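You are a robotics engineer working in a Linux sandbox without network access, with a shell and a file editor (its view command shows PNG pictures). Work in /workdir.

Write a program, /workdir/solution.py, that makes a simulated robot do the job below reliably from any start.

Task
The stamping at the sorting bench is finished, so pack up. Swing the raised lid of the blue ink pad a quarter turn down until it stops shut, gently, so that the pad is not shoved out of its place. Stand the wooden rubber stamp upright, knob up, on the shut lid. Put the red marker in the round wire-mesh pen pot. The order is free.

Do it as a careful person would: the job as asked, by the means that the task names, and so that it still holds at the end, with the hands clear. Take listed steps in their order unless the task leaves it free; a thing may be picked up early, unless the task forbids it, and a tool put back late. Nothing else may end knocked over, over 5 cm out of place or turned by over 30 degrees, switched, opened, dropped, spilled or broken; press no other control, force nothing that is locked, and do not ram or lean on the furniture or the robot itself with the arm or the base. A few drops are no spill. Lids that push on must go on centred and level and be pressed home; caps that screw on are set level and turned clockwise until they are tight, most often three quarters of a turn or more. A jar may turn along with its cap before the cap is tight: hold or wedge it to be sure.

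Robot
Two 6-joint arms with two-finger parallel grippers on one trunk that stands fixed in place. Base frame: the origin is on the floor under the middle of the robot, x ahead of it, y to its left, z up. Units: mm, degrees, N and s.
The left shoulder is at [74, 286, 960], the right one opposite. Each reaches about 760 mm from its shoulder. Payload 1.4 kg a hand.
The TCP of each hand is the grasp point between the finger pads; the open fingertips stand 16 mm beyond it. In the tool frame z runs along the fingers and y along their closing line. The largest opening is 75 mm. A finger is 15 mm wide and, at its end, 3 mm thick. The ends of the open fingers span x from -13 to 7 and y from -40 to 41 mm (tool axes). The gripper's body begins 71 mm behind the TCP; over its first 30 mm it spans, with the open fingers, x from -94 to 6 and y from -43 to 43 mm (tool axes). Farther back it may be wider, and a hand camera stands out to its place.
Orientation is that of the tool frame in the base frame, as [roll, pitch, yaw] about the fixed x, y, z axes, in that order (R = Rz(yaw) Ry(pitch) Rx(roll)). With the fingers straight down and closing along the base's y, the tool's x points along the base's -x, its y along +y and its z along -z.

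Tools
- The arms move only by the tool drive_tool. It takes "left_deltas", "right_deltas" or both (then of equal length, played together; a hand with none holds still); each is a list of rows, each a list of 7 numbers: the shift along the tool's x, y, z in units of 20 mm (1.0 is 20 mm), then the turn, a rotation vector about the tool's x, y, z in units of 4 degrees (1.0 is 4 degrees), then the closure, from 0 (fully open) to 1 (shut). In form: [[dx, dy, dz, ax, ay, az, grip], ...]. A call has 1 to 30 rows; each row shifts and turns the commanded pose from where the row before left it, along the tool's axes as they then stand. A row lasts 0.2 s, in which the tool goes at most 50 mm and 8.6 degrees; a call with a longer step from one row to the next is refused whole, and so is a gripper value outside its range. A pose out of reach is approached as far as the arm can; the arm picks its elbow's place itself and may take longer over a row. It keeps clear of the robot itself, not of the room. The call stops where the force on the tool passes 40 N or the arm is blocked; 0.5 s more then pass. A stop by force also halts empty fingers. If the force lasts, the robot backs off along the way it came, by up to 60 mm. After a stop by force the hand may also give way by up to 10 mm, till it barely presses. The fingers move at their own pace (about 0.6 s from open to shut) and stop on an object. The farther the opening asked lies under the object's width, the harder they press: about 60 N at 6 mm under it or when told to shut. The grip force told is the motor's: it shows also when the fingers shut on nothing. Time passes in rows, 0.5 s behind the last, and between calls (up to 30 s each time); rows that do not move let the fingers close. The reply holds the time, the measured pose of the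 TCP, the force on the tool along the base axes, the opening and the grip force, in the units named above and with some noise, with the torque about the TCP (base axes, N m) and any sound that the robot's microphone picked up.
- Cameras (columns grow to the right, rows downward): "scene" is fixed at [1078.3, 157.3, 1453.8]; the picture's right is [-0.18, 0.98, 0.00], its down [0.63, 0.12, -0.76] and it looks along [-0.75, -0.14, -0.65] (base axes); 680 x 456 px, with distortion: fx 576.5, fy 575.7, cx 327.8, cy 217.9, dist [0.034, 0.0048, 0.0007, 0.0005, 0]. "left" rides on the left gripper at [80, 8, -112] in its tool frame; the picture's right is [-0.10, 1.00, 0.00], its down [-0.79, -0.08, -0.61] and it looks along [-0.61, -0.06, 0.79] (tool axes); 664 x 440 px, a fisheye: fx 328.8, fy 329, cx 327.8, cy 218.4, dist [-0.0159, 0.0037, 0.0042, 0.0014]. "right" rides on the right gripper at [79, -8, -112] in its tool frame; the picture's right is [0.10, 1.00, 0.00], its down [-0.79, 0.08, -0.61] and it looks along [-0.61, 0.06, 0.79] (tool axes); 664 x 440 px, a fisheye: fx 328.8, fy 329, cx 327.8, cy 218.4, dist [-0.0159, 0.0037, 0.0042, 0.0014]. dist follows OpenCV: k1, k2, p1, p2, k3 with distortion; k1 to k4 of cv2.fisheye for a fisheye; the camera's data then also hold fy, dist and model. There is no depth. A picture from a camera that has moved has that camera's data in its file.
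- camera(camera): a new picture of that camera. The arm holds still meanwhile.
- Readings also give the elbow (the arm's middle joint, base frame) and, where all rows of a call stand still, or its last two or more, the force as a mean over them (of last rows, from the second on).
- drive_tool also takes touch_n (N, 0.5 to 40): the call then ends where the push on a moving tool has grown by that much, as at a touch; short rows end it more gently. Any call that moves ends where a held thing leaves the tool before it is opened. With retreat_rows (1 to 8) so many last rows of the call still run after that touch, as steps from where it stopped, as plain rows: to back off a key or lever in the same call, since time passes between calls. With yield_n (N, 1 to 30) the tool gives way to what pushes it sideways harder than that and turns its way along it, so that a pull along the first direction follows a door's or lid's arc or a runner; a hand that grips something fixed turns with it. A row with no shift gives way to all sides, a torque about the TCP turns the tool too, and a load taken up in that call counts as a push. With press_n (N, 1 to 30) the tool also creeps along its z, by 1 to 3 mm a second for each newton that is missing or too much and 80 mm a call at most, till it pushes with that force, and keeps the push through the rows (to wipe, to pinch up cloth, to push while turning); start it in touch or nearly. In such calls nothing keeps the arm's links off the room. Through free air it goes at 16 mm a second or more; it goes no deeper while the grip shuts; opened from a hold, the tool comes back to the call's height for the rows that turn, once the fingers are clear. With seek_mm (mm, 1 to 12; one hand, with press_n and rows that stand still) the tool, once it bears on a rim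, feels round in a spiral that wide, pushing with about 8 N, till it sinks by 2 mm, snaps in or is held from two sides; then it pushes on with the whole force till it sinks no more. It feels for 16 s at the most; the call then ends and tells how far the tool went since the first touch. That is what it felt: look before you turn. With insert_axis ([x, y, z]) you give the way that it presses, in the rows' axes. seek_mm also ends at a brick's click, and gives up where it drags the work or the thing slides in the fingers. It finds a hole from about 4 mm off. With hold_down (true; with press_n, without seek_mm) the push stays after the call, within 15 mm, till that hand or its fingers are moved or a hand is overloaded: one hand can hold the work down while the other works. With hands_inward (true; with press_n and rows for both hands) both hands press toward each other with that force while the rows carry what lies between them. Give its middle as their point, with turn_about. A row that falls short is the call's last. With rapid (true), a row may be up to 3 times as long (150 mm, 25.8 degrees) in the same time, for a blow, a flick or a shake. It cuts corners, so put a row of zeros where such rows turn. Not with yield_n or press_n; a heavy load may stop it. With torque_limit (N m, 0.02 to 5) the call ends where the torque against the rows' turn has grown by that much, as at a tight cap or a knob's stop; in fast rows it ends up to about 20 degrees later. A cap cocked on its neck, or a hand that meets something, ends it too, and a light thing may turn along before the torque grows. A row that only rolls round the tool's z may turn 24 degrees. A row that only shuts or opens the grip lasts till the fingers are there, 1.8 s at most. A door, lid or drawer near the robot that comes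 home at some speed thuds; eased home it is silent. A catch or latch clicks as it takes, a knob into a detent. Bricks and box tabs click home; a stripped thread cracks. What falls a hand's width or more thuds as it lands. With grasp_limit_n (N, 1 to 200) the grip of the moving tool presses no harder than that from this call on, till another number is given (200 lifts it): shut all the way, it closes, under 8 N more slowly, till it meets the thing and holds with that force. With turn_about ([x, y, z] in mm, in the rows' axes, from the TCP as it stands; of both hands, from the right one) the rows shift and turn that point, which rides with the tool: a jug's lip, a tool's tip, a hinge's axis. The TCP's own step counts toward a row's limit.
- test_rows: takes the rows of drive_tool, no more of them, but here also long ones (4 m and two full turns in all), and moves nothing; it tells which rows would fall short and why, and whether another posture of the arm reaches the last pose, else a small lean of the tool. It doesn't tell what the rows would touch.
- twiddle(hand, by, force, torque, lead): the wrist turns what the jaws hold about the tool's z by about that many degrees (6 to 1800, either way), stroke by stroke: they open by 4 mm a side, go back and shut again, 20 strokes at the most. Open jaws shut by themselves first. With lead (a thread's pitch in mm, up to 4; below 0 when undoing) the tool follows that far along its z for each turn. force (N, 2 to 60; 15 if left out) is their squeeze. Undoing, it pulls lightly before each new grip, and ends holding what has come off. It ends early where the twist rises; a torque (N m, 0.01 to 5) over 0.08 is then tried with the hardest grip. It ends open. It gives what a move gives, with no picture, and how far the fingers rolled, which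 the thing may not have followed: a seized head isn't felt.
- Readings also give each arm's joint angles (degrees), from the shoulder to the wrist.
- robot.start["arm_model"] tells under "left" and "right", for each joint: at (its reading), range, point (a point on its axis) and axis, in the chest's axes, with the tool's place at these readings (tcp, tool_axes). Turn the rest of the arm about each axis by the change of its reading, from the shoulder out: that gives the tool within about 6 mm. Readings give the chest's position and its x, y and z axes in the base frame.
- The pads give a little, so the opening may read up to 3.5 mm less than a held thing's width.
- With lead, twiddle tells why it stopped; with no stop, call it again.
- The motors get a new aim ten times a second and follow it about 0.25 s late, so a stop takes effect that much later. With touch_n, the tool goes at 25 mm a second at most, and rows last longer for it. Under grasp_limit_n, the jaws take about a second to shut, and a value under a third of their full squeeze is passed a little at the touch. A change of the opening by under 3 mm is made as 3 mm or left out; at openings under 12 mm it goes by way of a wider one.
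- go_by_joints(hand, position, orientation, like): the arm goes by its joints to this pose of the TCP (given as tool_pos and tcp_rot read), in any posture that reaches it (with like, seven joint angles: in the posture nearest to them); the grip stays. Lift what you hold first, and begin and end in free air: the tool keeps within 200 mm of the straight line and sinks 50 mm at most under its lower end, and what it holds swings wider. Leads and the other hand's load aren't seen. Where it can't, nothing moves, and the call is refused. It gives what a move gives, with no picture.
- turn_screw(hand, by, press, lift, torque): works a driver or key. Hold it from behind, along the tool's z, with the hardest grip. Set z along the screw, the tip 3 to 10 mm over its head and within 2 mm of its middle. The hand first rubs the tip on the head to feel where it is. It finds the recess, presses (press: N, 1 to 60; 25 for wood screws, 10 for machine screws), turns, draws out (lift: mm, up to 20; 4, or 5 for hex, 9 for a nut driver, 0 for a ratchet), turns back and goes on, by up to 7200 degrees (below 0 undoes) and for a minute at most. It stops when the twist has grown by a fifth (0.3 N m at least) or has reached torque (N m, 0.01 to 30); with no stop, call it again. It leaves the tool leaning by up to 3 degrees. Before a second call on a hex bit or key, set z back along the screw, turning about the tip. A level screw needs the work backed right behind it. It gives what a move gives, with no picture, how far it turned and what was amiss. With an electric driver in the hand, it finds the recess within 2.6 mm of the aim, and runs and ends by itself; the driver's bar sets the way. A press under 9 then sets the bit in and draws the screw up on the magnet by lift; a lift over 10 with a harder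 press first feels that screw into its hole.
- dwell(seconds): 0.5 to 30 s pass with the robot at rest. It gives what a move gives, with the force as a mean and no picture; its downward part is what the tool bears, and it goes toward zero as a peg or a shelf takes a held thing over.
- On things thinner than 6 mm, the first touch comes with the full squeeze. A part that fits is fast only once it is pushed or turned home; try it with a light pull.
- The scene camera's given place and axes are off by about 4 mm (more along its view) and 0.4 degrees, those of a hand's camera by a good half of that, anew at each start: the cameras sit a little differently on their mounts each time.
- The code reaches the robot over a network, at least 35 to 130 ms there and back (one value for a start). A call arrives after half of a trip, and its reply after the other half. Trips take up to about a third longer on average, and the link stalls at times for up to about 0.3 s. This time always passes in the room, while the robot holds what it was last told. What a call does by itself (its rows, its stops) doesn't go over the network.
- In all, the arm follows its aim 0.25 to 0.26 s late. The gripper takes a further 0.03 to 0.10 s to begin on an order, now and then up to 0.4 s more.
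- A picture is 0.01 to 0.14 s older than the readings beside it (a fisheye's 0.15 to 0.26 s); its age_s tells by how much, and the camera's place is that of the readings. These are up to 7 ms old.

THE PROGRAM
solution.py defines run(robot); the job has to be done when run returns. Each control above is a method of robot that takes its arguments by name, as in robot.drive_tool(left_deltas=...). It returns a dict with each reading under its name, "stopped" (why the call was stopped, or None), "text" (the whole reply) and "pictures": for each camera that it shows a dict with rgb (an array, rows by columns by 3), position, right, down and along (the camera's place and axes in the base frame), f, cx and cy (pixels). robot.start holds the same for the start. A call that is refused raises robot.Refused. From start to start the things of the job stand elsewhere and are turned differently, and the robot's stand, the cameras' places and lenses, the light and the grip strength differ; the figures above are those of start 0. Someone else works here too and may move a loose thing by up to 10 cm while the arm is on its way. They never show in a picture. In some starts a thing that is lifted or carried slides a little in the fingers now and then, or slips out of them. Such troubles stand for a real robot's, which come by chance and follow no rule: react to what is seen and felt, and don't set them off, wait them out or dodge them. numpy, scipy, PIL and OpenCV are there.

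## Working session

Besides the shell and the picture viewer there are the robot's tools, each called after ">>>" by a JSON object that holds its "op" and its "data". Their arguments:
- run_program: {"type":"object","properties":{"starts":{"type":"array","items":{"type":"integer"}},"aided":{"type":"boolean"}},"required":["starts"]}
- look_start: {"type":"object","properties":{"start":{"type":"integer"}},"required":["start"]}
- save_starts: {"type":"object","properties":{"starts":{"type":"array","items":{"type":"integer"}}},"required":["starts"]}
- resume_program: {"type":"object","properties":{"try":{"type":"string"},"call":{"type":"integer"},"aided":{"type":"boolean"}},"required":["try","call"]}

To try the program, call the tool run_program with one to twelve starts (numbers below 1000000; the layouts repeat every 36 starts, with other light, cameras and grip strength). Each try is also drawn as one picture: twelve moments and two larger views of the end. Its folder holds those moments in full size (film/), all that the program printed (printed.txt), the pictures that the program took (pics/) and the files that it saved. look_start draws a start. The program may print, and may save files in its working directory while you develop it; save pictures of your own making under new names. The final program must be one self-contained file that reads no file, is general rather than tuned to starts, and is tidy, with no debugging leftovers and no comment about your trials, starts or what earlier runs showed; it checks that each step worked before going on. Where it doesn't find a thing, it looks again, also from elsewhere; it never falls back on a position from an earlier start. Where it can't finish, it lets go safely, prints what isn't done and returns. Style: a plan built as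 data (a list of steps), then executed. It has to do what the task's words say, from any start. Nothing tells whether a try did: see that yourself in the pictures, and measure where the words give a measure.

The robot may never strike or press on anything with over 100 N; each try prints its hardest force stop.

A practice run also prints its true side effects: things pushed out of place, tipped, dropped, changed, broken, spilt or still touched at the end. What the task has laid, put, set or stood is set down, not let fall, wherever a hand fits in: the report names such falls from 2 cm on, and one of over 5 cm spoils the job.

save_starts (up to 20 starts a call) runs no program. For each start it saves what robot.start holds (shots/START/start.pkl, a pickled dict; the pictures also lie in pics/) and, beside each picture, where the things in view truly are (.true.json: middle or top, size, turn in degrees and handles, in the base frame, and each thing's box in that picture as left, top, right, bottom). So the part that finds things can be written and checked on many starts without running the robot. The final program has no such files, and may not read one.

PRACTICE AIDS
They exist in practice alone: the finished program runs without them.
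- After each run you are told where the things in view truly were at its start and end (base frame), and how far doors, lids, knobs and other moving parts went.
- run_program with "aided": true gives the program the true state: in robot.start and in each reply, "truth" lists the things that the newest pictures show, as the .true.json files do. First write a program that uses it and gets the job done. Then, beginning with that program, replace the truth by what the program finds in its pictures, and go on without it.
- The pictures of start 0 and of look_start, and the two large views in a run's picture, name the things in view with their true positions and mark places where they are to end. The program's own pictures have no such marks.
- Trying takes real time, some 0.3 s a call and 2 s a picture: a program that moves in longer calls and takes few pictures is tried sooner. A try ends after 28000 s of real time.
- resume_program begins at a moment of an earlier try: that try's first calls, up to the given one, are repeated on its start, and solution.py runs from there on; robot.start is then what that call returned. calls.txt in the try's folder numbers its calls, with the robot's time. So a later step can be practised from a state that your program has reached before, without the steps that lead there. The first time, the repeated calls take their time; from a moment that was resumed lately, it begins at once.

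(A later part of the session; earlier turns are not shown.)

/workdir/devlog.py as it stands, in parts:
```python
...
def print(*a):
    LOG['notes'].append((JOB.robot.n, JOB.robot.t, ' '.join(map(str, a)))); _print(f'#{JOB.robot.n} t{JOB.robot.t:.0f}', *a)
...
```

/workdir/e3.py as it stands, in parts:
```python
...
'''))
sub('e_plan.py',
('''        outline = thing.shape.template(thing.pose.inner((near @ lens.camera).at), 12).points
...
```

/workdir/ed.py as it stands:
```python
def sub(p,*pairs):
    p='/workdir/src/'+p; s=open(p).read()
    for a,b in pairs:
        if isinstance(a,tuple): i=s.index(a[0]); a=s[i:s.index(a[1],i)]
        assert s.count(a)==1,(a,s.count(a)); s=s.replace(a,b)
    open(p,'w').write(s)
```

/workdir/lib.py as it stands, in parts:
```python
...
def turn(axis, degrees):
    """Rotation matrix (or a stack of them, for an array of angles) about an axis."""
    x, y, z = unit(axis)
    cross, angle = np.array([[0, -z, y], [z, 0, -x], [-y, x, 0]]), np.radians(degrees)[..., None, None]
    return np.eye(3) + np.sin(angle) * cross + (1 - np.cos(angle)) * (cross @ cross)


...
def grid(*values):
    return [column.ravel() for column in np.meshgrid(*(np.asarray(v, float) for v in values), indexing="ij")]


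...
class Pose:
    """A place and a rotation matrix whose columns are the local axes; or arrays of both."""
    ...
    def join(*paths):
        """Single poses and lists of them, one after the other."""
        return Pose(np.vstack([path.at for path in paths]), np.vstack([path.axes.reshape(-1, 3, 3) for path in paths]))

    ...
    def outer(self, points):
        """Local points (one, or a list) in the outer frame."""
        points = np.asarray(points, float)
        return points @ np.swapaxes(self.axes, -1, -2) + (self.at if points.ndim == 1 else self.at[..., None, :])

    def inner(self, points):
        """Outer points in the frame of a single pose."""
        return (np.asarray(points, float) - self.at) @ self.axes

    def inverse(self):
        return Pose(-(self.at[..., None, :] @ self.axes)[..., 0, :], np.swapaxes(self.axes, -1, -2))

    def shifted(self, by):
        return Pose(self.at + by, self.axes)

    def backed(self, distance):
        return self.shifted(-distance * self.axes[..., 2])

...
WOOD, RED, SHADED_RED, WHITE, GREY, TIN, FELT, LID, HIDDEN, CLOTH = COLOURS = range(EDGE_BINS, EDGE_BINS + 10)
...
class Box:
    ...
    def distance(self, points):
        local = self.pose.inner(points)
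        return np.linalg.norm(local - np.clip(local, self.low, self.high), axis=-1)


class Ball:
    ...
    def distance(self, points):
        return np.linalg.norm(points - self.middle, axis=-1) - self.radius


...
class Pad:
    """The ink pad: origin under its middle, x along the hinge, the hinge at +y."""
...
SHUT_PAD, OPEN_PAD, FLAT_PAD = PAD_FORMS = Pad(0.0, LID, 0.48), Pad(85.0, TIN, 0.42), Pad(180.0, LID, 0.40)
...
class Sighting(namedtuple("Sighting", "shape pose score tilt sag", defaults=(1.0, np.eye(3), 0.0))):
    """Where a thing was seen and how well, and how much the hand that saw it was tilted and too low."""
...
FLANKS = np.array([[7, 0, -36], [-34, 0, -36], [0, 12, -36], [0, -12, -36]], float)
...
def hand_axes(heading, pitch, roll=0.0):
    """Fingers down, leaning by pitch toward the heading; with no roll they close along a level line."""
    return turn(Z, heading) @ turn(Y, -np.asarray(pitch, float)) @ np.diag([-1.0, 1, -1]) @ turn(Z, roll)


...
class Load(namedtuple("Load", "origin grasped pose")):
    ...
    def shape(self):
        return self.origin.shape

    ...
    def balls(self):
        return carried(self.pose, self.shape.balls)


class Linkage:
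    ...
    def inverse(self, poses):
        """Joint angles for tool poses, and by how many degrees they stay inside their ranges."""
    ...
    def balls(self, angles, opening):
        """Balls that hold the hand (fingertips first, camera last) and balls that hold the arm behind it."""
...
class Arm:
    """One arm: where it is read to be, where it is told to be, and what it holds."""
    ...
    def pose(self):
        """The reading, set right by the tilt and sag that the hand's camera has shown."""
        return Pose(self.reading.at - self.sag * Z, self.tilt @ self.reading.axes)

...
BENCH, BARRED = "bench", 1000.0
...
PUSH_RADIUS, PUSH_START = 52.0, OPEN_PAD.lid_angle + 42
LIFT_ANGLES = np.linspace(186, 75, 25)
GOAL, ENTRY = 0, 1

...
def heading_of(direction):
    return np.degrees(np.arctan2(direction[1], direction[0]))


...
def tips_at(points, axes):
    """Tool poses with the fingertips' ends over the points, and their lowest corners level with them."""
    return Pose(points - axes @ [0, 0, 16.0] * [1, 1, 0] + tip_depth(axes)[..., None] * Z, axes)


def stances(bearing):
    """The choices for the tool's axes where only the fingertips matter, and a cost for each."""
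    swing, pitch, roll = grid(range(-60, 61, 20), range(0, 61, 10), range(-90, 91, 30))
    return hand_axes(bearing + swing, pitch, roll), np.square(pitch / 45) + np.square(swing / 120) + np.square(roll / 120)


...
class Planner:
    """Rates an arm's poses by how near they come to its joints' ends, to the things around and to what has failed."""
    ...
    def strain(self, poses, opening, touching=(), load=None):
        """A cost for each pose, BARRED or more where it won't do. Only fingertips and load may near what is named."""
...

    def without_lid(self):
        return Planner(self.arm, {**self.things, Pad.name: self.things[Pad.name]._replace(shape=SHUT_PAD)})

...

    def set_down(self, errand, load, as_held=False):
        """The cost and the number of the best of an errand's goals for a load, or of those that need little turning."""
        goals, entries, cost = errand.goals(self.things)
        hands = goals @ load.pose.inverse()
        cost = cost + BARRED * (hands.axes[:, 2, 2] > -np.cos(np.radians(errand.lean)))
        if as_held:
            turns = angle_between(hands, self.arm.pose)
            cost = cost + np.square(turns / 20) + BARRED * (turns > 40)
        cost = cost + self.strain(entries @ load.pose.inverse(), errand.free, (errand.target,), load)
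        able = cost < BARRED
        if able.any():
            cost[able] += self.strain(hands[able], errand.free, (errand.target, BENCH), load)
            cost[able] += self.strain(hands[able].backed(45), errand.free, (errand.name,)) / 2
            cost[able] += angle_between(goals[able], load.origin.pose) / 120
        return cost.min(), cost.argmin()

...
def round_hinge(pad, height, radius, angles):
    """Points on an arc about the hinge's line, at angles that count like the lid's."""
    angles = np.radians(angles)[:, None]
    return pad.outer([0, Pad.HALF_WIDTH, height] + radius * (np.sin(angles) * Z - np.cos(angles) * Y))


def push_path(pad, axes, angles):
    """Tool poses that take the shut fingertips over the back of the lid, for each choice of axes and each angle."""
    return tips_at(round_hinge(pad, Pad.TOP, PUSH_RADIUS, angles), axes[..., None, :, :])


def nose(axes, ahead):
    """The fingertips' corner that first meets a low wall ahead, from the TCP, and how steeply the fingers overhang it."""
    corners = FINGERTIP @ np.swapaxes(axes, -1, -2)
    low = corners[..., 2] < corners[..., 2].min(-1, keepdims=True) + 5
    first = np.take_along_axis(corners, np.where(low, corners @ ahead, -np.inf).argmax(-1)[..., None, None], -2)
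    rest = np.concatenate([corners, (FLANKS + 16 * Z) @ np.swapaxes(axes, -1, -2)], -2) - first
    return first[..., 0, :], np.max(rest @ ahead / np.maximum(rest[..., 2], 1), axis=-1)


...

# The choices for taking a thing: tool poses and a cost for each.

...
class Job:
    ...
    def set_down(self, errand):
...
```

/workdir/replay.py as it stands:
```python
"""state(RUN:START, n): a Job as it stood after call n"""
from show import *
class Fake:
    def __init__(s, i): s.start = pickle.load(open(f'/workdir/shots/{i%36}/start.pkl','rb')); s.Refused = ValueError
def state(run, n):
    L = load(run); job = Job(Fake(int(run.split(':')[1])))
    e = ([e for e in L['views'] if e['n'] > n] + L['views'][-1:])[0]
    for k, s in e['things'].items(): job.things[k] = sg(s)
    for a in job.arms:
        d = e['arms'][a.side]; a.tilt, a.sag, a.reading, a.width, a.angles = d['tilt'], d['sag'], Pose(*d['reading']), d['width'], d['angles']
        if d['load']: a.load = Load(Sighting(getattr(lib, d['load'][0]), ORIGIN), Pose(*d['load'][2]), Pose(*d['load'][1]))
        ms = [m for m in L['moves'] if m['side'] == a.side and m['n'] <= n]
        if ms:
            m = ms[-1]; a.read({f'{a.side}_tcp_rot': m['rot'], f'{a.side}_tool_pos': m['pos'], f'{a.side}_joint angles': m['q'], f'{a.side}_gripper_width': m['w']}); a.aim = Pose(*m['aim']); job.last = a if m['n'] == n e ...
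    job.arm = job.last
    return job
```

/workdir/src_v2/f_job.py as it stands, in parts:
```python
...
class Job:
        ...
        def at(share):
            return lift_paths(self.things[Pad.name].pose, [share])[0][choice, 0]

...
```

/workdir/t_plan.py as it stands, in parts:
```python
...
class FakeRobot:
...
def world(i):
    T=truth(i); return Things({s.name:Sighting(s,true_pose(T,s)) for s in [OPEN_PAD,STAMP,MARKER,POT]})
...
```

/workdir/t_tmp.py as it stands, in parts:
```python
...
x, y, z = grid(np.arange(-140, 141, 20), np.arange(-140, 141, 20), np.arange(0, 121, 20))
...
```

```bash
cd /workdir && for r in 012 013 014 015 016 017 018 019 020 021 022 023 024; do echo "## $r"; head -c 1100 runs/${r}_start19/printed.txt | cut -c1-150; echo; done
```

```text
## 012
['stopped', 'text', 't', 'left_tool_pos', 'left_tcp_rot', 'left_contact_force', 'left_wrist_torque', 'left_gripper_width', 'left_grasp_force', 'left_j
Traceback (most recent call last):
  File "solution.py", line 1395, in run
    try: _run(_Spy(robot))
         ~~~~^^^^^^^^^^^^^
  File "solution.py", line 1412, in _exp
    job = Job(robot); _truth_things(job)
  File "solution.py", line 1362, in _i
    global JOB; JOB = self; _init(self, robot)
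                            ~~~~~^^^^^^^^^^^^^
  File "solution.py", line 979, in __init__
    self.arms = [Arm(robot, side) for side in ("left", "right")]
                 ~~~^^^^^^^^^^^^^
  File "solution.py", line 648, in __init__
    self.base, self.picture = self.linkage.points[0], robot.start["pictures"][side]
                          

## 013
Traceback (most recent call last):
  File "solution.py", line 1397, in run
    try: _run(_Spy(robot))
         ~~~~^^^^^^^^^^^^^
  File "solution.py", line 1417, in _exp
    job.travel(Pose(pad.outer([0, 72, 0]) + off * turn(Z, h) @ X * 0.5 + 60 * Z, hand_axes(h, 25 if off > 100 else 0))); job.view(arm)
    ~~~~~~~~~~^^^^^^^^^^^^^^^^^^^^^^^^^^^^^^^^^^^^^^^^^^^^^^^^^^^^^^^^^^^^^^^^^^^^^^^^^^^^^^^^^^^^^^^^^^^^^^^^^^^^^^^^^
  File "solution.py", line 990, in travel
    arm.follow(arm.as_read(self.planner().route(target, max(opening, arm.width))), speed, opening)
                           ~~~~~~~~~~~~~~~~~~~~^^^^^^^^^^^^^^^^^^^^^^^^^^^^^^^^^
  File "solution.py", line 850, in route
    return cheapest(options, f"move the {self.arm.side} hand")[0]
           ~~~~~~~~^^^^^^^^^^^^^^^^^^^^^^^^^^^^^^^^^^^^^^^^^^^
  File "solution.py", line 789, in cheapest
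    raise Setback(f"there is no free way to {what}")
<run_path>.Setback: there is no free way to move the left hand

## 014
#21 t82 truth [([567.0, -189.0, 726.0], 9.0), ([556.0, -117.0, 723.0], 180.0)]
#24 t85 truth [([567.0, -190.0, 726.0], 9.0), ([555.0, -118.0, 723.0], 180.0)]
#27 t88 truth [([567.0, -190.0, 726.0], 9.0), ([555.0, -118.0, 723.0], 180.0)]
#30 t91 truth [([567.0, -190.0, 726.0], 9.0), ([555.0, -118.0, 723.0], 180.0)]
#33 t94 truth [([567.0, -190.0, 726.0], 9.0), ([555.0, -118.0, 723.0], 180.0)]
#36 t97 truth [([567.0, -190.0, 726.0], 9.0), ([555.0, -118.0, 723.0], 180.0)]
#39 t99 truth [([567.0, -190.0, 726.0], 9.0), ([555.0, -118.0, 723.0], 180.0)]
#43 t108 truth [([567.0, -190.0, 726.0], 9.0), ([555.0, -118.0, 723.0], 180.0)]

## 015
#19 t80 truth [([565.0, -177.0, 726.0], 9.0), ([553.0, -105.0, 723.0], 180.0)]
#21 t81 truth [([565.0, -177.0, 726.0], 9.0), ([553.0, -105.0, 723.0], 180.0)]
#23 t83 truth [([565.0, -177.0, 726.0], 9.0), ([553.0, -105.0, 723.0], 180.0)]
#25 t85 truth [([566.0, -182.0, 726.0], 10.0), ([554.0, -111.0, 723.0], 180.0)]
#27 t88 truth [([566.0, -182.0, 726.0], 10.0), ([554.0, -111.0, 723.0], 180.0)]
#29 t90 truth [([566.0, -182.0, 726.0], 10.0), ([554.0, -111.0, 723.0], 180.0)]
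#31 t92 truth [([566.0, -182.0, 726.0], 10.0), ([554.0, -111.0, 723.0], 180.0)]

## 016
#3 t0 (-1, -90, -10, 60) right (np.float64(1.742434830564485), (-1, -90, -10, 60))
#17 t78 height 1.4264046146292912
#18 t78 truth [([565.0, -177.0, 727.0], 9.0), ([553.0, -105.0, 722.0], 180.0)]
#19 t82 width 2.5
#20 t82 truth [([566.0, -175.0, 727.0], 10.0), ([554.0, -103.0, 722.0], 180.0)]
#22 t85 truth [([564.0, -174.0, 726.0], 10.0), ([551.0, -102.0, 723.0], 178.8)]
#24 t87 truth [([560.0, -178.0, 728.0], 11.0), ([546.0, -106.0, 732.0], 173.5)]
#26 t89 truth [([563.0, -183.0, 733.0], 10.0), ([550.0, -112.0, 748.0], 172.3)]
#28 t91 truth [([572.0, -183.0, 740.0], 10.0), ([560.0, -117.0, 769.0], 176.0)]
#30 t94 truth [([569.0, -195.0, 735.0], 11.0), ([556.0, -128.0, 763.0], 155.6)]
#32 t96 truth [([570.0, -204.0, 733.0], 12.0), ([558.0, -141.0, 764.0], 141.5)]
#34 t98 truth [([570.0, -210.0, 731.0], 12.0), ([558.0, -150.0, 763.0], 130.5)]
#36 t102 truth [([569.0, -207.0, 726.0], 12.0), ([554.0, -136.0, 723.0], 180.0)]
#38 t104 truth [([569.0, -207.0, 726.0], 12.0), ([554.0, -136.0, 723.0], 180.0)]

## 017
#18 t79 height -0.9336535249381086
#19 t79 truth [([565.0, -177.0, 727.0], 9.0), ([553.0, -105.0, 722.0], 180.0)]
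#20 t83 width 2.9
#21 t83 truth [([565.0, -177.0, 727.0], 10.0), ([553.0, -105.0, 722.0], 180.0)]
#23 t85 truth [([564.0, -176.0, 726.0], 11.0), ([551.0, -105.0, 723.0], 180.0)]
#25 t87 truth [([563.0, -176.0, 726.0], 10.0), ([551.0, -104.0, 734.0], 161.5)]
#27 t89 truth [([563.0, -176.0, 726.0], 9.0), ([551.0, -106.0, 741.0], 150.4)]
#29 t91 truth [([565.0, -179.0, 726.0], 10.0), ([554.0, -113.0, 748.0], 136.7)]
#31 t93 truth [([566.0, -180.0, 726.0], 10.0), ([555.0, -119.0, 755.0], 123.2)]
#33 t96 truth [([566.0, -179.0, 726.0], 9.0), ([558.0, -126.0, 761.0], 107.6)]
#35 t98 truth [([566.0, -178.0, 727.0], 9.0), ([560.0, -134.0, 765.0], 94.0)]
#37 t100 truth [([566.0, -177.0, 726.0], 9.0), ([555.0, -105.0, 723.0], 180.0)]
#39 t103 truth [([566.0, -177.0, 726.0], 9.0), ([555.0, -105.0, 723.0], 180.0)]

## 018
#24 t83 height -2.509451067648115
#25 t83 truth [([565.0, -177.0, 727.0], 9.0), ([553.0, -105.0, 722.0], 180.0)]
#26 t88 width 2.5
#27 t88 truth [([565.0, -176.0, 727.0], 10.0), ([553.0, -104.0, 722.0], 180.0)]
#29 t90 truth [([564.0, -177.0, 726.0], 10.0), ([551.0, -105.0, 723.0], 179.9)]
#31 t92 truth [([561.0, -179.0, 731.0], 10.0), ([548.0, -107.0, 734.0], 178.0)]
#33 t95 truth [([566.0, -182.0, 733.0], 10.0), ([553.0, -111.0, 743.0], 179.0)]
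#35 t98 truth [([567.0, -187.0, 736.0], 10.0), ([555.0, -116.0, 752.0], 175.0)]
#37 t100 truth [([569.0, -195.0, 737.0], 11.0), ([557.0, -126.0, 757.0], 168.2)]
#39 t102 truth [([570.0, -206.0, 737.0], 10.0), ([559.0, -138.0, 763.0], 163.1)]
#41 t105 truth [([573.0, -213.0, 737.0], 11.0), ([561.0, -148.0, 767.0], 156.9)]
#43 t108 truth [([571.0, -219.0, 733.0], 11.0), ([560.0, -154.0, 759.0], 143.3)]
#45 t110 truth [([570.0, -215.0, 726.0], 9.0), ([558.0, -143.0, 723.0], 180.0)]
#47 t112 truth [([570.0, -215.0, 726.0], 9.0), ([558.0, -143.0, 723.0], 180.0)]
#49 t114 truth [([570.0, -215.0, 726.0], 9.0), ([558.0, -143.0, 723.0], 180.0)]
#51 t

## 019
direct [((2.0, 23.8), (2.0, 23.3)), ((1.8, 34.9), (1.8, 34.0)), ((1.6, 59.3), (2.5, 5.8)), ((2.0, 22.9), (2.0, 22.0)), ((1.6, 58.6), (2.5, 5.6))]
direct+ [((2.5, 6.0), (2.5, 6.0)), ((2.5, 6.2), (2.5, 5.6)), ((2.5, 5.9), (2.5, 6.1)), ((2.5, 6.2), (2.5, 6.1)), ((2.5, 6.1), (2.5, 6.1))]
ramp [((2.5, 6.2), (2.5, 6.3)), ((2.5, 6.2), (2.5, 5.8)), ((2.5, 6.6), (2.5, 5.5)), ((2.5, 6.0), (2.5, 6.0)), ((2.5, 2.1), (2.5, 2.4))]
to2 [((2.7, 2.0), (2.7, 1.6)), ((2.3, 6.4), (2.3, 5.7)), ((2.3, 4.6), (2.3, 4.3)), ((2.5, 2.2), (2.5, 2.7)), ((2.5, 5.4), (2.5, 5.2))]
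to2.7 [((3.1, 0.2), (3.1, 0.3)), ((2.5, 3.7), (2.5, 4.0)), ((3.2, 0.0), (3.2, 0.1)), ((2.9, 1.1), (2.9, 1.1)), ((3.8, 0.1), (3.8, 0.1))]
direct2 [((2.3, 6.4), (2.3, 6.2)), ((2.0, 26.4), (2.0, 26.5)), ((2.5, 6.9), (2.5, 6.8)), ((2.3, 6.3), (2.3, 6.6)), ((2.3, 6.8), (2.3, 6.6))]

## 020
#17 t77 height 1.237752179260724
2.6 2.5 [4.7, 4.5] 4.3 ([562.0, -180.0, 734.0], 180.0)
2.4 2.5 [4.8, 4.8] 4.6 ([562.0, -179.0, 732.0], 180.0)
Traceback (most recent call last):
  File "solution.py", line 1462, in run
    try: _run(_Spy(robot))
         ~~~~^^^^^^^^^^^^^
  File "solution.py", line 1505, in _exp
    arm.line(at(170), 6); arm.lower(at(180), 8)
                          ~~~~~~~~~^^^^^^^^^^^^
  File "solution.py", line 751, in lower
    self.line(self.pose.shifted(aside - step * Z), 8)
    ~~~~~~~~~^^^^^^^^^^^^^^^^^^^^^^^^^^^^^^^^^^^^^^^^
  File "solution.py", line 735, in line
    self.follow(self.aim_for(target), speed, opening)
    ~~~~~~~~~~~^^^^^^^^^^^^^^^^^^^^^^^^^^^^^^^^^^^^^^
  File "solution.py", line 728, in follow
    self.drive(Pose.join(*(path[i].toward(path[i + 1], [mark - i]) for i, mark in zip(before, marks))), opening)
    ~~~~~~~~~~^^^^^^^^^^^^^^^^^^^^^^^^^^^^^^^^^^^^^^^^^^^^^^^^^^^^^^^^^^^^^^^^^^^^^^^^^^^^^^^^^^^^^^^^^^^^^^^^^^
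  File "solution.py", line 716, in drive
    raise Setback(f"the {self.side} arm stopped short: {trouble}")
<run_path>.Setback

## 021
#20 t79 height 1.406708853232999
2.9 2.5 [4.1, 4.0]
2.7 2.9 [0.8, 1.7] 1.3 ([562.0, -177.0, 726.0], 156.5)
2.8 3.1 [1.3, 0.7] 0.5 ([561.0, -174.0, 726.0], 160.1)
2.6 3.4 [0.4, 0.0]
2.9 3.4 [0.4, 0.2]
2.7 2.7 [1.6, 1.9] 2.3 ([561.0, -171.0, 726.0], 166.0)
2.8 3.2 [0.8, 0.1]
2.6 2.7 [1.4, 1.0] 1.6 ([560.0, -169.0, 726.0], 165.0)
2.9 3.8 [1.0, 1.7] 0.1 ([562.0, -164.0, 726.0], 180.0)
2.7 2.9 [0.4, 1.0] 0.4 ([558.0, -165.0, 726.0], 158.6)
2.8 3.4 [0.1, 0.2]
2.6 2.5 [2.3, 3.7] 3.3 ([556.0, -160.0, 731.0], 178.8)
2.9 2.7 [2.9, 4.1]
2.7 2.5 [2.6, 2.9] 3.3 ([557.0, -155.0, 732.0], 179.9)
2.8 3.4 [0.0, 0.5] 0.0 ([562.0, -153.0, 726.0], 180.0)
2.6 2.5 [5.1, 4.8]
2.9 2.9 [2.2, 2.3] 2.6 ([557.0, -156.0, 728.0], 164.6)
2.7 3.1 [1.0, 0.4] 0.0 ([561.0, -149.0, 726.0], 180.0)
2.8 2.7 [3.8, 4.0]
2.6 2.5 [4.5, 4.7]
2.9 2.9 [0.7, 1.6] 1.7 ([556.0, -149.0, 726.0], 150.1)
the right arm stopped short: stopped in row 3 (right hand): the held thing left the tool; the commanded pose is now the measured one
2.8 3.4 [0.3, 0.0]
2.6 3.2 [0.4, 0.3]

## 022
Traceback (most recent call last):
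  File "solution.py", line 1484, in run
    try: _run(_Spy(robot))
         ~~~~^^^^^^^^^^^^^
  File "solution.py", line 1519, in _exp
    self.travel(_tip(pad(), axes, 80, 0).shifted(60 * Z)); self.confirm(Pad.name)
    ~~~~~~~~~~~^^^^^^^^^^^^^^^^^^^^^^^^^^^^^^^^^^^^^^^^^^
  File "solution.py", line 1046, in travel
    arm.follow(arm.as_read(self.planner().route(target, max(opening, arm.width))), speed, opening)
                           ~~~~~~~~~~~~~~~~~~~~^^^^^^^^^^^^^^^^^^^^^^^^^^^^^^^^^
  File "solution.py", line 884, in route
    return cheapest(options, f"move the {self.arm.side} hand")[0]
           ~~~~~~~~^^^^^^^^^^^^^^^^^^^^^^^^^^^^^^^^^^^^^^^^^^^
  File "solution.py", line 824, in cheapest
    raise Setback(f"there is no free way to {what}")
<run_path>.Setback: there is no free way to move the right hand

## 023
Traceback (most recent call last):
  File "solution.py", line 1484, in run
    try: _run(_Spy(robot))
         ~~~~^^^^^^^^^^^^^
  File "solution.py", line 1519, in _exp
    self.travel(_tip(pad(), axes, 80, 0).shifted(60 * Z)); self.confirm(Pad.name)
    ~~~~~~~~~~~^^^^^^^^^^^^^^^^^^^^^^^^^^^^^^^^^^^^^^^^^^
  File "solution.py", line 1046, in travel
    arm.follow(arm.as_read(self.planner().route(target, max(opening, arm.width))), speed, opening)
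                           ~~~~~~~~~~~~~~~~~~~~^^^^^^^^^^^^^^^^^^^^^^^^^^^^^^^^^
  File "solution.py", line 884, in route
    return cheapest(options, f"move the {self.arm.side} hand")[0]
           ~~~~~~~~^^^^^^^^^^^^^^^^^^^^^^^^^^^^^^^^^^^^^^^^^^^
  File "solution.py", line 824, in cheapest
    raise Setback(f"there is no free way to {what}")
<run_path>.Setback: there is no free way to move the right hand

## 024
25 12 14 0.7 ([565.0, -177.0, 726.0], 9.0, 180.0) ([565.0, -177.0, 726.0], 9.0, 180.0) ([572.0, -203.0, 726.0], 13.0, 180.0)
12 12 14 4.8 ([572.0, -203.0, 726.0], 13.0, 180.0) ([572.0, -203.0, 726.0], 13.0, 180.0) ([580.0, -235.0, 726.0], 14.0, 180.0)
25 5 14 5.1 ([580.0, -235.0, 726.0], 14.0, 180.0) ([580.0, -235.0, 726.0], 14.0, 180.0) ([586.0, -253.0, 726.0], 15.0, 180.0)
25 25 20 -1.8 ([586.0, -253.0, 726.0], 15.0, 180.0) ([586.0, -254.0, 726.0], 14.0, 180.0) ([589.0, -292.0, 726.0], 11.0, 180.0)
```

```bash
cd /workdir && export OMP_NUM_THREADS=1 && sed -i "s/f'{a.side}_gripper_width': m\['w'\]}/f'{a.side}_gripper_width': m['w'], f'{a.side}_contact_force': m['F']}/" replay.py && python t_tmp.py; cat > t_pinch.py <<'E'
from t_plan import *
def pinches():
    """poses in the frame of the flat pad"""
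    out=[];tags=[]
    for wall,(p,h) in enumerate([((-53.5,36+r,2),90) for r in (30,45,60)]+[((53.5,36+r,2),90) for r in (30,45,60)]+[((x,36+70.5,2),0) for x in (-42,0,42)]):
        for flip,pitch in product((0,180),range(-50,51,5)):
            out.append(tips_at(np.array(p,float),hand_axes(h+flip,pitch))); tags.append((wall,flip,pitch))
    return Pose.join(*out),tags
PIN,TAGS=pinches()
def path(pad,angles):
    hinge=Pose([0,36,8.])
    sw=hinge@Pose(np.zeros(3),turn(X,180-np.array(angles,float)))@hinge.inverse()
    return (pad@sw)@Pose(PIN.at[:,None],PIN.axes[:,None])
def one(k):
    i=k%36; rng=np.random.default_rng(k)
    r=FakeRobot(i); W=world(i); pad=W[Pad.name].pose
    for _ in range(50):
        a=np.radians(rng.uniform(-50,50)); d=rng.uniform(55,95)
        p=pad@Pose([d*np.sin(a),-d*np.cos(a),0],turn(Z,rng.uniform(-15,15)))
        pts=p.outer(np.array(list(product([-55,0,55],[-36,0,36,72,108],[5.]))))
        if all(min(s.distance(W[n].pose.inner(pts)).min() for s in W[n].shape.solids)>12 for n in W if n!=Pad.name): break
    else: return None
    W[Pad.name]=Sighting(SHUT_PAD,p); A=[Arm(r,h) for h in ('left','right')]
    res=[]
    for end in (90,80,70):
        best=(1e9,)
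        for a in A:
            c=Planner(a,W).strain(path(p,np.linspace(180,end,8)),0,(Pad.name,BENCH))
            c=c.max(1); j=c.argmin(); best=min(best,(c[j],a.side[0],TAGS[j],int((c<BARRED).sum())))
        res.append(best)
    return k,p.at[:2].round(),round(heading_of(p.axes[:,1])),res
if __name__=='__main__':
    R=[]
    with mp.Pool(2) as p:
        for s in p.imap(one,eval(sys.argv[1])):
            if s: R.append([x[0] for x in s[3]]); print(s[0],s[1],s[2],[(round(float(x[0]),1),*x[1:]) for x in s[3]],flush=True)
    R=np.array(R); print((R<BARRED).mean(0),(R<15).mean(0))
E
python t_pinch.py "range(36)"
```

```text
1.1394531951215656 [486.93587782 286.63325452 978.        ] [[ 0.13 -0.97  0.22]
 [-0.48 -0.26 -0.84]
 [ 0.87  0.   -0.5 ]] (array([-21.27360912,  39.87094621,  81.68143778,  72.00096805,
        27.38144042,  76.1471036 ]), array(15.99903195))
0.0 0.0 0.0 seen 0.0 cost 8.1 strain 0.2 slack 16.0 rank 370
-20.0 0.0 0.0 seen 0.0 cost 8.2 strain 0.2 slack 16.5 rank 408
0.0 -20.0 0.0 seen 0.0 cost 8.3 strain 0.2 slack 22.8 rank 420
20.0 0.0 0.0 seen 0.0 cost 8.3 strain 0.2 slack 15.0 rank 414
0.0 -20.0 20.0 seen 0.0 cost 8.5 strain 0.0 slack 18.9 rank 458
-20.0 -20.0 0.0 seen 0.0 cost 8.4 strain 0.2 slack 23.3 rank 430
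0.0 0.0 20.0 seen 0.0 cost 8.3 strain 0.3 slack 12.2 rank 410
20.0 -20.0 0.0 seen 0.0 cost 8.4 strain 0.2 slack 21.9 rank 435
-20.0 -20.0 20.0 seen 0.0 cost 8.6 strain 0.0 slack 19.3 rank 473
20.0 -20.0 20.0 seen 0.0 cost 8.6 strain 0.0 slack 18.0 rank 481
-40.0 0.0 0.0 seen 0.0 cost 8.4 strain 0.2 slack 16.7 rank 443
-20.0 0.0 20.0 seen 0.0 cost 8.5 strain 0.2 slack 12.7 rank 445

-140.0 20.0 0.0 seen 0.66 cost 4.3 strain 11.1 slack 7.6 [-35.  23. 112.  80.  33.  52.]
-140.0 40.0 0.0 seen 0.71 cost 3.9 strain 14.7 slack 3.0 [-38.  26. 107.  85.  35.  47.]
-140.0 60.0 0.0 seen 0.73 cost 3.8 strain 2006.0 slack -1.1 [-41.  29. 103.  89.  37.  43.]
-140.0 80.0 0.0 seen 0.76 cost 3.7 strain 2009.0 slack -5.0 [-43.  33.  98.  93.  38.  40.]
-140.0 60.0 20.0 seen 0.63 cost 4.7 strain 2009.1 slack -5.1 [-41.  27. 101.  93.  37.  43.]
-140.0 100.0 0.0 seen 0.78 cost 3.6 strain 2012.5 slack -8.7 [-46.  36.  93.  97.  40.  38.]
-140.0 80.0 20.0 seen 0.71 cost 4.2 strain 2012.6 slack -8.9 [-43.  31.  96.  97.  38.  40.]
-140.0 120.0 0.0 seen 0.8 cost 3.5 strain 2016.5 slack -12.5 [-48.  39.  88. 100.  42.  35.]
-140.0 100.0 20.0 seen 0.73 cost 4.2 strain 2016.6 slack -12.5 [-46.  34.  91. 101.  40.  38.]
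-120.0 120.0 0.0 seen 0.61 cost 4.9 strain 2017.0 slack -12.9 [-46.  42.  83. 101.  40.  38.]
-140.0 140.0 0.0 seen 0.78 cost 3.9 strain 2021.2 slack -16.2 [-50.  43.  82. 104.  43.  33.]
-140.0 120.0 20.0 seen 0.76 cost 4.1 strain 2021.1 slack -16.2 [-48.  38.  86. 104.  42.  35.]
[[-148.  173.]
 [ -88.  118.]
 [   2.  175.]
 [ -88.   88.]
 [   2.  178.]
 [-118.  118.]]
0 [ 533. -110.] 158 [(2049.3, 'r', (0, 0, -50), 0), (2074.8, 'r', (0, 0, -50), 0), (2147.0, 'r', (0, 0, -50), 0)]
1 [ 531. -190.] 70 [(1021.2, 'r', (8, 0, 25), 0), (2016.1, 'r', (8, 0, 20), 0), (2033.1, 'r', (8, 0, 15), 0)]
2 [550. -14.] -77 [(3.4, 'r', (7, 180, 45), 8), (2005.9, 'r', (7, 180, 50), 0), (2017.4, 'l', (7, 0, -50), 0)]
3 [517. -24.] 160 [(2037.0, 'r', (0, 0, -50), 0), (2091.3, 'r', (0, 0, -50), 0), (2165.9, 'r', (0, 0, -50), 0)]
4 [414. -82.] -106 [(4.1, 'l', (6, 180, 40), 1), (2011.0, 'l', (6, 180, 35), 0), (2020.9, 'l', (6, 180, 30), 0)]
5 [584. -42.] -164 [(2242.3, 'l', (3, 0, -50), 0), (2229.6, 'l', (7, 0, -50), 0), (2281.7, 'l', (6, 0, -50), 0)]
6 [403. -48.] -39 [(3.1, 'r', (4, 0, -25), 12), (9.1, 'r', (5, 0, -30), 2), (1018.6, 'r', (3, 0, -40), 0)]
7 [363. -74.] 2 [(2006.6, 'r', (3, 0, -20), 0), (2018.9, 'l', (8, 0, 20), 0), (2035.8, 'l', (8, 0, 15), 0)]
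8 [ 469. -281.] 64 [(2.9, 'r', (2, 0, -20), 3), (1016.2, 'r', (2, 0, -20), 0), (1043.0, 'r', (1, 0, -25), 0)]
9 [ 538. -146.] 95 [(3.1, 'r', (8, 0, 25), 13), (1063.4, 'r', (0, 180, 25), 0), (2007.7, 'r', (0, 180, 30), 0)]
10 [ 655. -197.] 165 [(2287.5, 'r', (0, 0, -50), 0), (2411.0, 'r', (6, 180, -50), 0), (2465.7, 'r', (6, 180, -50), 0)]
11 [ 490. -194.] 127 [(4.0, 'r', (2, 180, 50), 1), (2008.9, 'r', (0, 180, 50), 0), (2027.0, 'r', (0, 180, 50), 0)]
12 [663. -71.] -111 [(2009.6, 'l', (8, 180, 50), 0), (2009.6, 'l', (8, 180, 50), 0), (2009.6, 'l', (8, 180, 50), 0)]
13 [ 218. -368.] -114 [(1008.0, 'r', (0, 0, -40), 0), (1052.2, 'r', (2, 180, 20), 0), (1154.7, 'r', (0, 180, 25), 0)]
14 [ 501. -186.] -85 [(2.8, 'r', (4, 180, 35), 12), (14.0, 'r', (4, 180, 45), 4), (2007.6, 'r', (4, 180, 50), 0)]
15 [ 314. -298.] -88 [(6.7, 'r', (0, 0, -35), 3), (1015.6, 'r', (0, 0, -45), 0), (1119.5, 'r', (0, 180, 30), 0)]
16 [614. -60.] -144 [(2008.0, 'l', (8, 180, 50), 0), (2041.0, 'l', (8, 180, 50), 0), (2096.5, 'l', (8, 180, 50), 0)]
17 [513. -80.] -161 [(2015.9, 'l', (7, 180, 50), 0), (2112.8, 'l', (6, 0, -50), 0), (2117.4, 'l', (6, 0, -50), 0)]
18 [ 346. -164.] -4 [(10.6, 'r', (4, 0, -25), 1), (2009.8, 'l', (8, 0, 45), 0), (2018.8, 'l', (8, 0, 50), 0)]
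19 [ 487. -224.] 83 [(1.8, 'r', (2, 0, -25), 10), (1008.4, 'r', (2, 0, -25), 0), (1029.8, 'r', (0, 0, -35), 0)]
20 [ 231. -469.] 45 [(5.7, 'r', (4, 0, -35), 2), (1010.2, 'r', (4, 0, -45), 0), (1101.1, 'r', (4, 180, 30), 0)]
21 [663. -28.] -114 [(2.2, 'l', (8, 180, 45), 2), (1011.4, 'l', (8, 180, 50), 0), (2014.2, 'l', (8, 180, 45), 0)]
22 [453.  13.] -66 [(2.2, 'r', (7, 180, 45), 6), (2007.3, 'r', (6, 180, 50), 0), (2025.0, 'r', (6, 180, 50), 0)]
23 [ 465. -182.] 11 [(1008.5, 'l', (6, 0, 50), 0), (2007.7, 'l', (6, 0, 50), 0), (2014.2, 'l', (6, 0, 45), 0)]
24 [ 556. -187.] 87 [(5.3, 'r', (6, 0, 15), 4), (1078.5, 'r', (0, 180, 20), 0), (2007.6, 'r', (0, 180, 25), 0)]
25 [ 529. -126.] -64 [(3.8, 'r', (6, 180, 25), 19), (1009.1, 'r', (5, 180, 30), 0), (2007.3, 'r', (3, 180, 40), 0)]
26 [440.  -5.] -89 [(2006.9, 'l', (6, 180, 30), 0), (2019.2, 'l', (6, 180, 25), 0), (2034.8, 'l', (6, 180, 20), 0)]
27 [ 587. -182.] 147 [(2056.6, 'r', (0, 0, -50), 0), (2124.2, 'r', (0, 0, -50), 0), (2212.3, 'r', (0, 0, -50), 0)]
28 [ 687. -332.] 93 [(2.9, 'r', (6, 0, 45), 5), (1024.8, 'r', (6, 0, 50), 0), (2012.7, 'r', (6, 0, 50), 0)]
29 [ 555. -250.] -152 [(2066.0, 'l', (8, 180, 50), 0), (2108.9, 'l', (8, 180, 50), 0), (2108.3, 'l', (7, 0, -50), 0)]
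30 [ 514. -138.] 52 [(1009.0, 'l', (6, 0, 50), 0), (1013.9, 'l', (7, 0, 50), 0), (2012.5, 'l', (6, 0, 50), 0)]
31 [ 480. -209.] -30 [(2007.2, 'r', (3, 0, -10), 0), (2020.7, 'r', (3, 0, -15), 0), (2040.9, 'r', (3, 0, -20), 0)]
32 [ 538. -161.] 96 [(3.1, 'r', (8, 0, 25), 15), (1020.8, 'r', (2, 180, 25), 0), (1110.2, 'r', (0, 180, 30), 0)]
33 [482. -60.] -101 [(4.5, 'l', (6, 180, 50), 2), (2006.4, 'l', (6, 180, 45), 0), (2013.5, 'l', (6, 180, 45), 0)]
34 [501.   6.] -108 [(0.4, 'l', (6, 180, 35), 9), (1021.7, 'l', (6, 180, 30), 0), (2009.0, 'l', (3, 180, 25), 0)]
35 [479. -95.] 92 [(1017.1, 'r', (2, 0, -10), 0), (1058.4, 'r', (0, 0, -15), 0), (2011.9, 'r', (0, 0, -20), 0)]
[0.52777778 0.05555556 0.        ] [0.52777778 0.05555556 0.        ]
```

```bash
cd /workdir && export OMP_NUM_THREADS=1 OPENBLAS_NUM_THREADS=1 && cp -r src src_v3 && cat > edit1.py <<'E'
from ed import sub
sub('e_plan.py',
("LIFT_ANGLES = np.linspace(186, 75, 25)\n", "HANDOVER_ANGLES, PINCH_OPENING = range(140, 89, -10), 28.0\n"),
(("    def without_lid(self):", "    def set_down(self, errand, load, as_held=False):"), '''    def with_lid(self, angle, other_arm=()):
        pad = self.things[Pad.name]._replace(shape=Pad(angle, TIN, OPEN_PAD.fair))
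        return Planner(self.arm, {**self.things, Pad.name: pad}, other_arm)

    def pushes(self, start, lid_angle):
        """The choices of the tool's axes to swing the lid shut from that angle, and a cost for each."""
        pad = self.things[Pad.name]
        axes, cost = stances(heading_of(pad.place - self.arm.base))
        cost += self.with_lid(0).strain(push_path(pad.pose, axes, np.linspace(start, 0, 6)), 0, (Pad.name, BENCH)).max(1)
        return axes, cost + 1.5 * np.square(np.maximum(overhang(pad.pose, axes), 0))

    def push(self):
        """The cost and the tool's axes of the best way to swing the standing lid shut."""
        axes, cost = self.pushes(PUSH_START, 0)
        first = push_path(self.things[Pad.name].pose, axes, [PUSH_START])[:, 0]
        cost += self.strain(first, 0, (Pad.name,)) + self.strain(first.shifted(50 * Z), 0)
        return cost.min(), axes[cost.argmin()]

    def handover(self, pusher):
        """The best way for this hand to tilt a flat lid up and for the other to take it over:
        its cost, the pinch, the lid's angle then, the other tool's axes and the angle at which its push starts."""
        pad, linkage, plans = self.things[Pad.name].pose, self.arm.linkage, [(np.inf,)]
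        pinches, cost = lid_pinches()
        paths = with_the_lid(pad, range(180, HANDOVER_ANGLES[-1] - 1, -10))[:, None] @ pinches
        cost = cost + self.strain(paths[0].shifted(40 * Z), PINCH_OPENING)
        costs = cost + np.maximum.accumulate(self.with_lid(0).strain(paths, PINCH_OPENING, (Pad.name, BENCH)))
        axes, push_cost = Planner(pusher, self.things).pushes(PUSH_START, 0)
        axes, push_cost = axes[push_cost < BARRED], push_cost[push_cost < BARRED]
        for angle in HANDOVER_ANGLES:
            held, cost = paths[(180 - angle) // 10], costs[(180 - angle) // 10]
            cost = cost + self.with_lid(angle).strain(held.backed(35), PINCH_OPENING, (Pad.name,)) / 2
            slant = np.maximum(angle - 90 + np.degrees(np.arctan(overhang(pad, axes))), 0)
            starts = angle + 24 + 0.4 * slant
            first = tips_at(round_hinge(pad, Pad.TOP, PUSH_RADIUS, starts), axes)
            for i in np.argsort(cost)[:20:4]:
                if cost[i] < BARRED and len(axes):
                    beside = Planner(pusher, self.things).with_lid(0, np.vstack(linkage.balls(linkage.inverse(held[i])[0], PINCH_OPENING)))
                    total = cost[i] + push_cost + np.square(slant / 14) + BARRED * (slant > 45)
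                    total += np.maximum(beside.strain(first, 0, (Pad.name,)), beside.strain(first.shifted(25 * pad.axes[:, 1]), 0, (Pad.name,)))
                    plans.append((total.min(), pinches[i], angle, axes[total.argmin()], starts[total.argmin()]))
        return min(plans, key=lambda plan: plan[0])

'''),
(("def nose(axes, ahead):", "# The choices for taking a thing"), '''def overhang(pad, axes):
    """The slope at which the fingers' leading flank hangs over toward the pad's front."""
    flanks = FLANKS @ np.swapaxes(axes, -1, -2)
    return np.max(flanks @ -pad.axes[:, 1] / np.maximum(flanks[..., 2], 1), axis=-1)


def with_the_lid(pad, angles):
    """The frame that rides with the lid, at these angles. While the lid lies flat, it is the pad's own."""
    hinge = Pose([0, Pad.HALF_WIDTH, Pad.HINGE_Z])
    return pad @ hinge @ Pose(np.zeros(3), turn(X, 180 - np.asarray(angles, float))) @ hinge.inverse()


def lid_pinches():
    """Tool poses in that frame with the fingertips astride one of the lid's low walls, and a cost for each."""
    walls = np.array([(-53, 84, 90), (53, 84, 90), (-34, 106, 0), (0, 106, 0), (34, 106, 0)])
    wall, flip, pitch = grid(range(len(walls)), [0, 180], range(-45, 31, 5))
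    x, y, heading = walls[wall.astype(int)].T
    return tips_at(np.outer(x, X) + np.outer(y, Y) + 4 * Z, hand_axes(heading + flip, pitch)), np.square(pitch / 35)


'''))
E
python edit1.py && ./build.sh && python - <<'E'
from lib import *
print(hand_axes(0,30).round(2))
E
cat > t_pinch.py <<'E'
from t_plan import *
def scene(k):
    i=k%36; rng=np.random.default_rng(k)
    r=FakeRobot(i); W=world(i); pad=W[Pad.name].pose
    for _ in range(50):
        a=np.radians(rng.uniform(-50,50)); d=rng.uniform(55,95)
        p=pad@Pose([d*np.sin(a),-d*np.cos(a),0],turn(Z,rng.uniform(-15,15)))
        pts=p.outer(np.array(list(product([-55,0,55],[-36,0,36,72,108],[5.]))))
        if p.at[0]<600 and all(min(s.distance(W[n].pose.inner(pts)).min() for s in W[n].shape.solids)>12 for n in W if n!=Pad.name): break
    else: return None
    W[Pad.name]=Sighting(FLAT_PAD,p); return W,[Arm(r,h) for h in ('left','right')]
def one(k):
    s=scene(k)
    if not s: return
    W,A=s; p=W[Pad.name].pose; t=time.time()
    plans=[(*Planner(a,W).handover(b),a) for a,b in (A,A[::-1])]
    b=min(plans,key=lambda p:p[0]); d=''
    if b[0]<BARRED: d=f'{b[-1].side} wall {b[1].outer(16*Z).round().astype(int).tolist()} z {b[1].axes[:,2].round(1).tolist()} angle {b[2]} start {b[4]:.0f} pz {(b[3][:,2]@p.axes).round(1).tolist()}'
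    return b[0],f'{k} {p.at[:2].round()} {heading_of(p.axes[:,1]):.0f} {[round(float(x[0]),1) for x in plans]} {d} {time.time()-t:.1f}s'
if __name__=='__main__':
    R=[]
    with mp.Pool(2) as p:
        for s in p.imap(one,eval(sys.argv[1])):
            if s:
                R.append(s[0])
                if len(sys.argv)<3 or s[0]>float(sys.argv[2]): print(s[1],flush=True)
    R=np.array(R); print(len(R),(R<BARRED).mean(0),(R<20).mean(0))
E
python t_pinch.py "range(36)"
```

```text
[[-0.87  0.    0.5 ]
 [ 0.    1.    0.  ]
 [-0.5   0.   -0.87]]
0 [ 533. -110.] 158 [inf, 6.4] right wall [-53, 84, 7] z [-0.0, -0.5, -0.9] angle 140 start 170 pz [0.0, -0.9, -0.5] 0.1s
1 [ 531. -190.] 70 [inf, 5.9] right wall [34, 106, 7] z [0.5, 0.0, -0.9] angle 120 start 145 pz [0.6, -0.6, -0.5] 0.2s
2 [550. -14.] -77 [inf, 2087.2]  0.2s
3 [517. -24.] 160 [inf, 20.0] right wall [0, 106, 7] z [0.5, 0.0, -0.9] angle 140 start 176 pz [-0.7, -0.5, -0.5] 0.1s
4 [414. -82.] -106 [2.6, 20.6] left wall [34, 106, 7] z [-0.4, 0.0, -0.9] angle 100 start 125 pz [-0.0, -0.5, -0.9] 0.6s
5 [584. -42.] -164 [inf, inf]  0.1s
6 [403. -48.] -39 [inf, 17.1] right wall [53, 84, 7] z [-0.0, -0.4, -0.9] angle 90 start 131 pz [0.5, 0.4, -0.8] 0.7s
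7 [363. -74.] 2 [inf, 8.5] right wall [34, 106, 6] z [0.3, -0.0, -1.0] angle 110 start 146 pz [0.6, -0.0, -0.8] 0.8s
8 [ 469. -281.] 64 [inf, 6.4] right wall [34, 106, 5] z [0.2, 0.0, -1.0] angle 120 start 150 pz [0.8, -0.4, -0.5] 0.2s
9 [ 538. -146.] 95 [inf, 2.6] right wall [34, 106, 7] z [0.5, 0.0, -0.9] angle 110 start 134 pz [0.5, -0.6, -0.6] 0.4s
11 [ 490. -194.] 127 [inf, 3.7] right wall [-34, 106, 7] z [0.4, 0.0, -0.9] angle 120 start 147 pz [-0.5, -0.6, -0.6] 0.3s
13 [ 218. -368.] -114 [inf, inf]  0.1s
14 [ 501. -186.] -85 [inf, 3055.1]  0.2s
15 [ 314. -298.] -88 [inf, 2134.0]  0.2s
16 [585. -58.] -126 [6.5, inf] left wall [34, 106, 7] z [-0.5, 0.0, -0.9] angle 110 start 137 pz [-0.1, -0.5, -0.9] 0.2s
17 [513. -80.] -161 [inf, 511.4] right wall [-53, 84, 7] z [-0.0, -0.5, -0.9] angle 140 start 171 pz [-0.5, -0.7, -0.5] 0.1s
18 [ 346. -164.] -4 [inf, 11.2] right wall [-53, 84, 6] z [-0.0, -0.3, -1.0] angle 100 start 132 pz [0.8, -0.1, -0.6] 0.6s
19 [ 487. -224.] 83 [inf, 3.0] right wall [34, 106, 6] z [0.3, 0.0, -1.0] angle 110 start 135 pz [0.6, -0.5, -0.6] 0.4s
20 [ 231. -469.] 45 [inf, inf]  0.1s
22 [453.  13.] -66 [23.1, 1055.1] left wall [53, 84, 6] z [0.0, 0.3, -0.9] angle 140 start 168 pz [-0.2, -0.8, -0.5] 0.5s
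23 [ 465. -182.] 11 [inf, 2067.4]  0.2s
24 [ 556. -187.] 87 [inf, 6.5] right wall [-34, 106, 6] z [0.3, 0.0, -0.9] angle 100 start 124 pz [0.6, -0.5, -0.6] 0.2s
25 [ 529. -126.] -64 [inf, 2103.0]  0.3s
26 [440.  -5.] -89 [9.5, 2028.6] left wall [34, 106, 7] z [-0.4, 0.0, -0.9] angle 140 start 175 pz [0.1, -0.6, -0.8] 0.3s
27 [ 587. -182.] 147 [inf, 12.1] right wall [-53, 84, 7] z [-0.0, -0.5, -0.9] angle 140 start 169 pz [-0.4, -0.8, -0.5] 0.1s
29 [ 555. -250.] -152 [inf, inf]  0.1s
30 [ 514. -138.] 52 [24.7, 15.5] right wall [-53, 84, 6] z [0.0, 0.3, -1.0] angle 140 start 178 pz [0.7, -0.3, -0.6] 0.4s
31 [ 480. -209.] -30 [inf, 3079.8]  0.2s
32 [ 538. -161.] 96 [inf, 3.3] right wall [34, 106, 7] z [0.4, 0.0, -0.9] angle 100 start 124 pz [0.5, -0.6, -0.6] 0.4s
33 [482. -60.] -101 [7.7, 22.8] left wall [34, 106, 7] z [-0.5, 0.0, -0.9] angle 100 start 124 pz [-0.1, -0.5, -0.9] 0.4s
34 [501.   6.] -108 [6.2, inf] left wall [34, 106, 6] z [-0.3, 0.0, -0.9] angle 130 start 161 pz [0.0, -0.6, -0.8] 0.5s
35 [479. -95.] 92 [inf, 2.4] right wall [34, 106, 7] z [0.4, 0.0, -0.9] angle 110 start 134 pz [0.5, -0.5, -0.6] 0.6s
32 0.6875 0.59375
```

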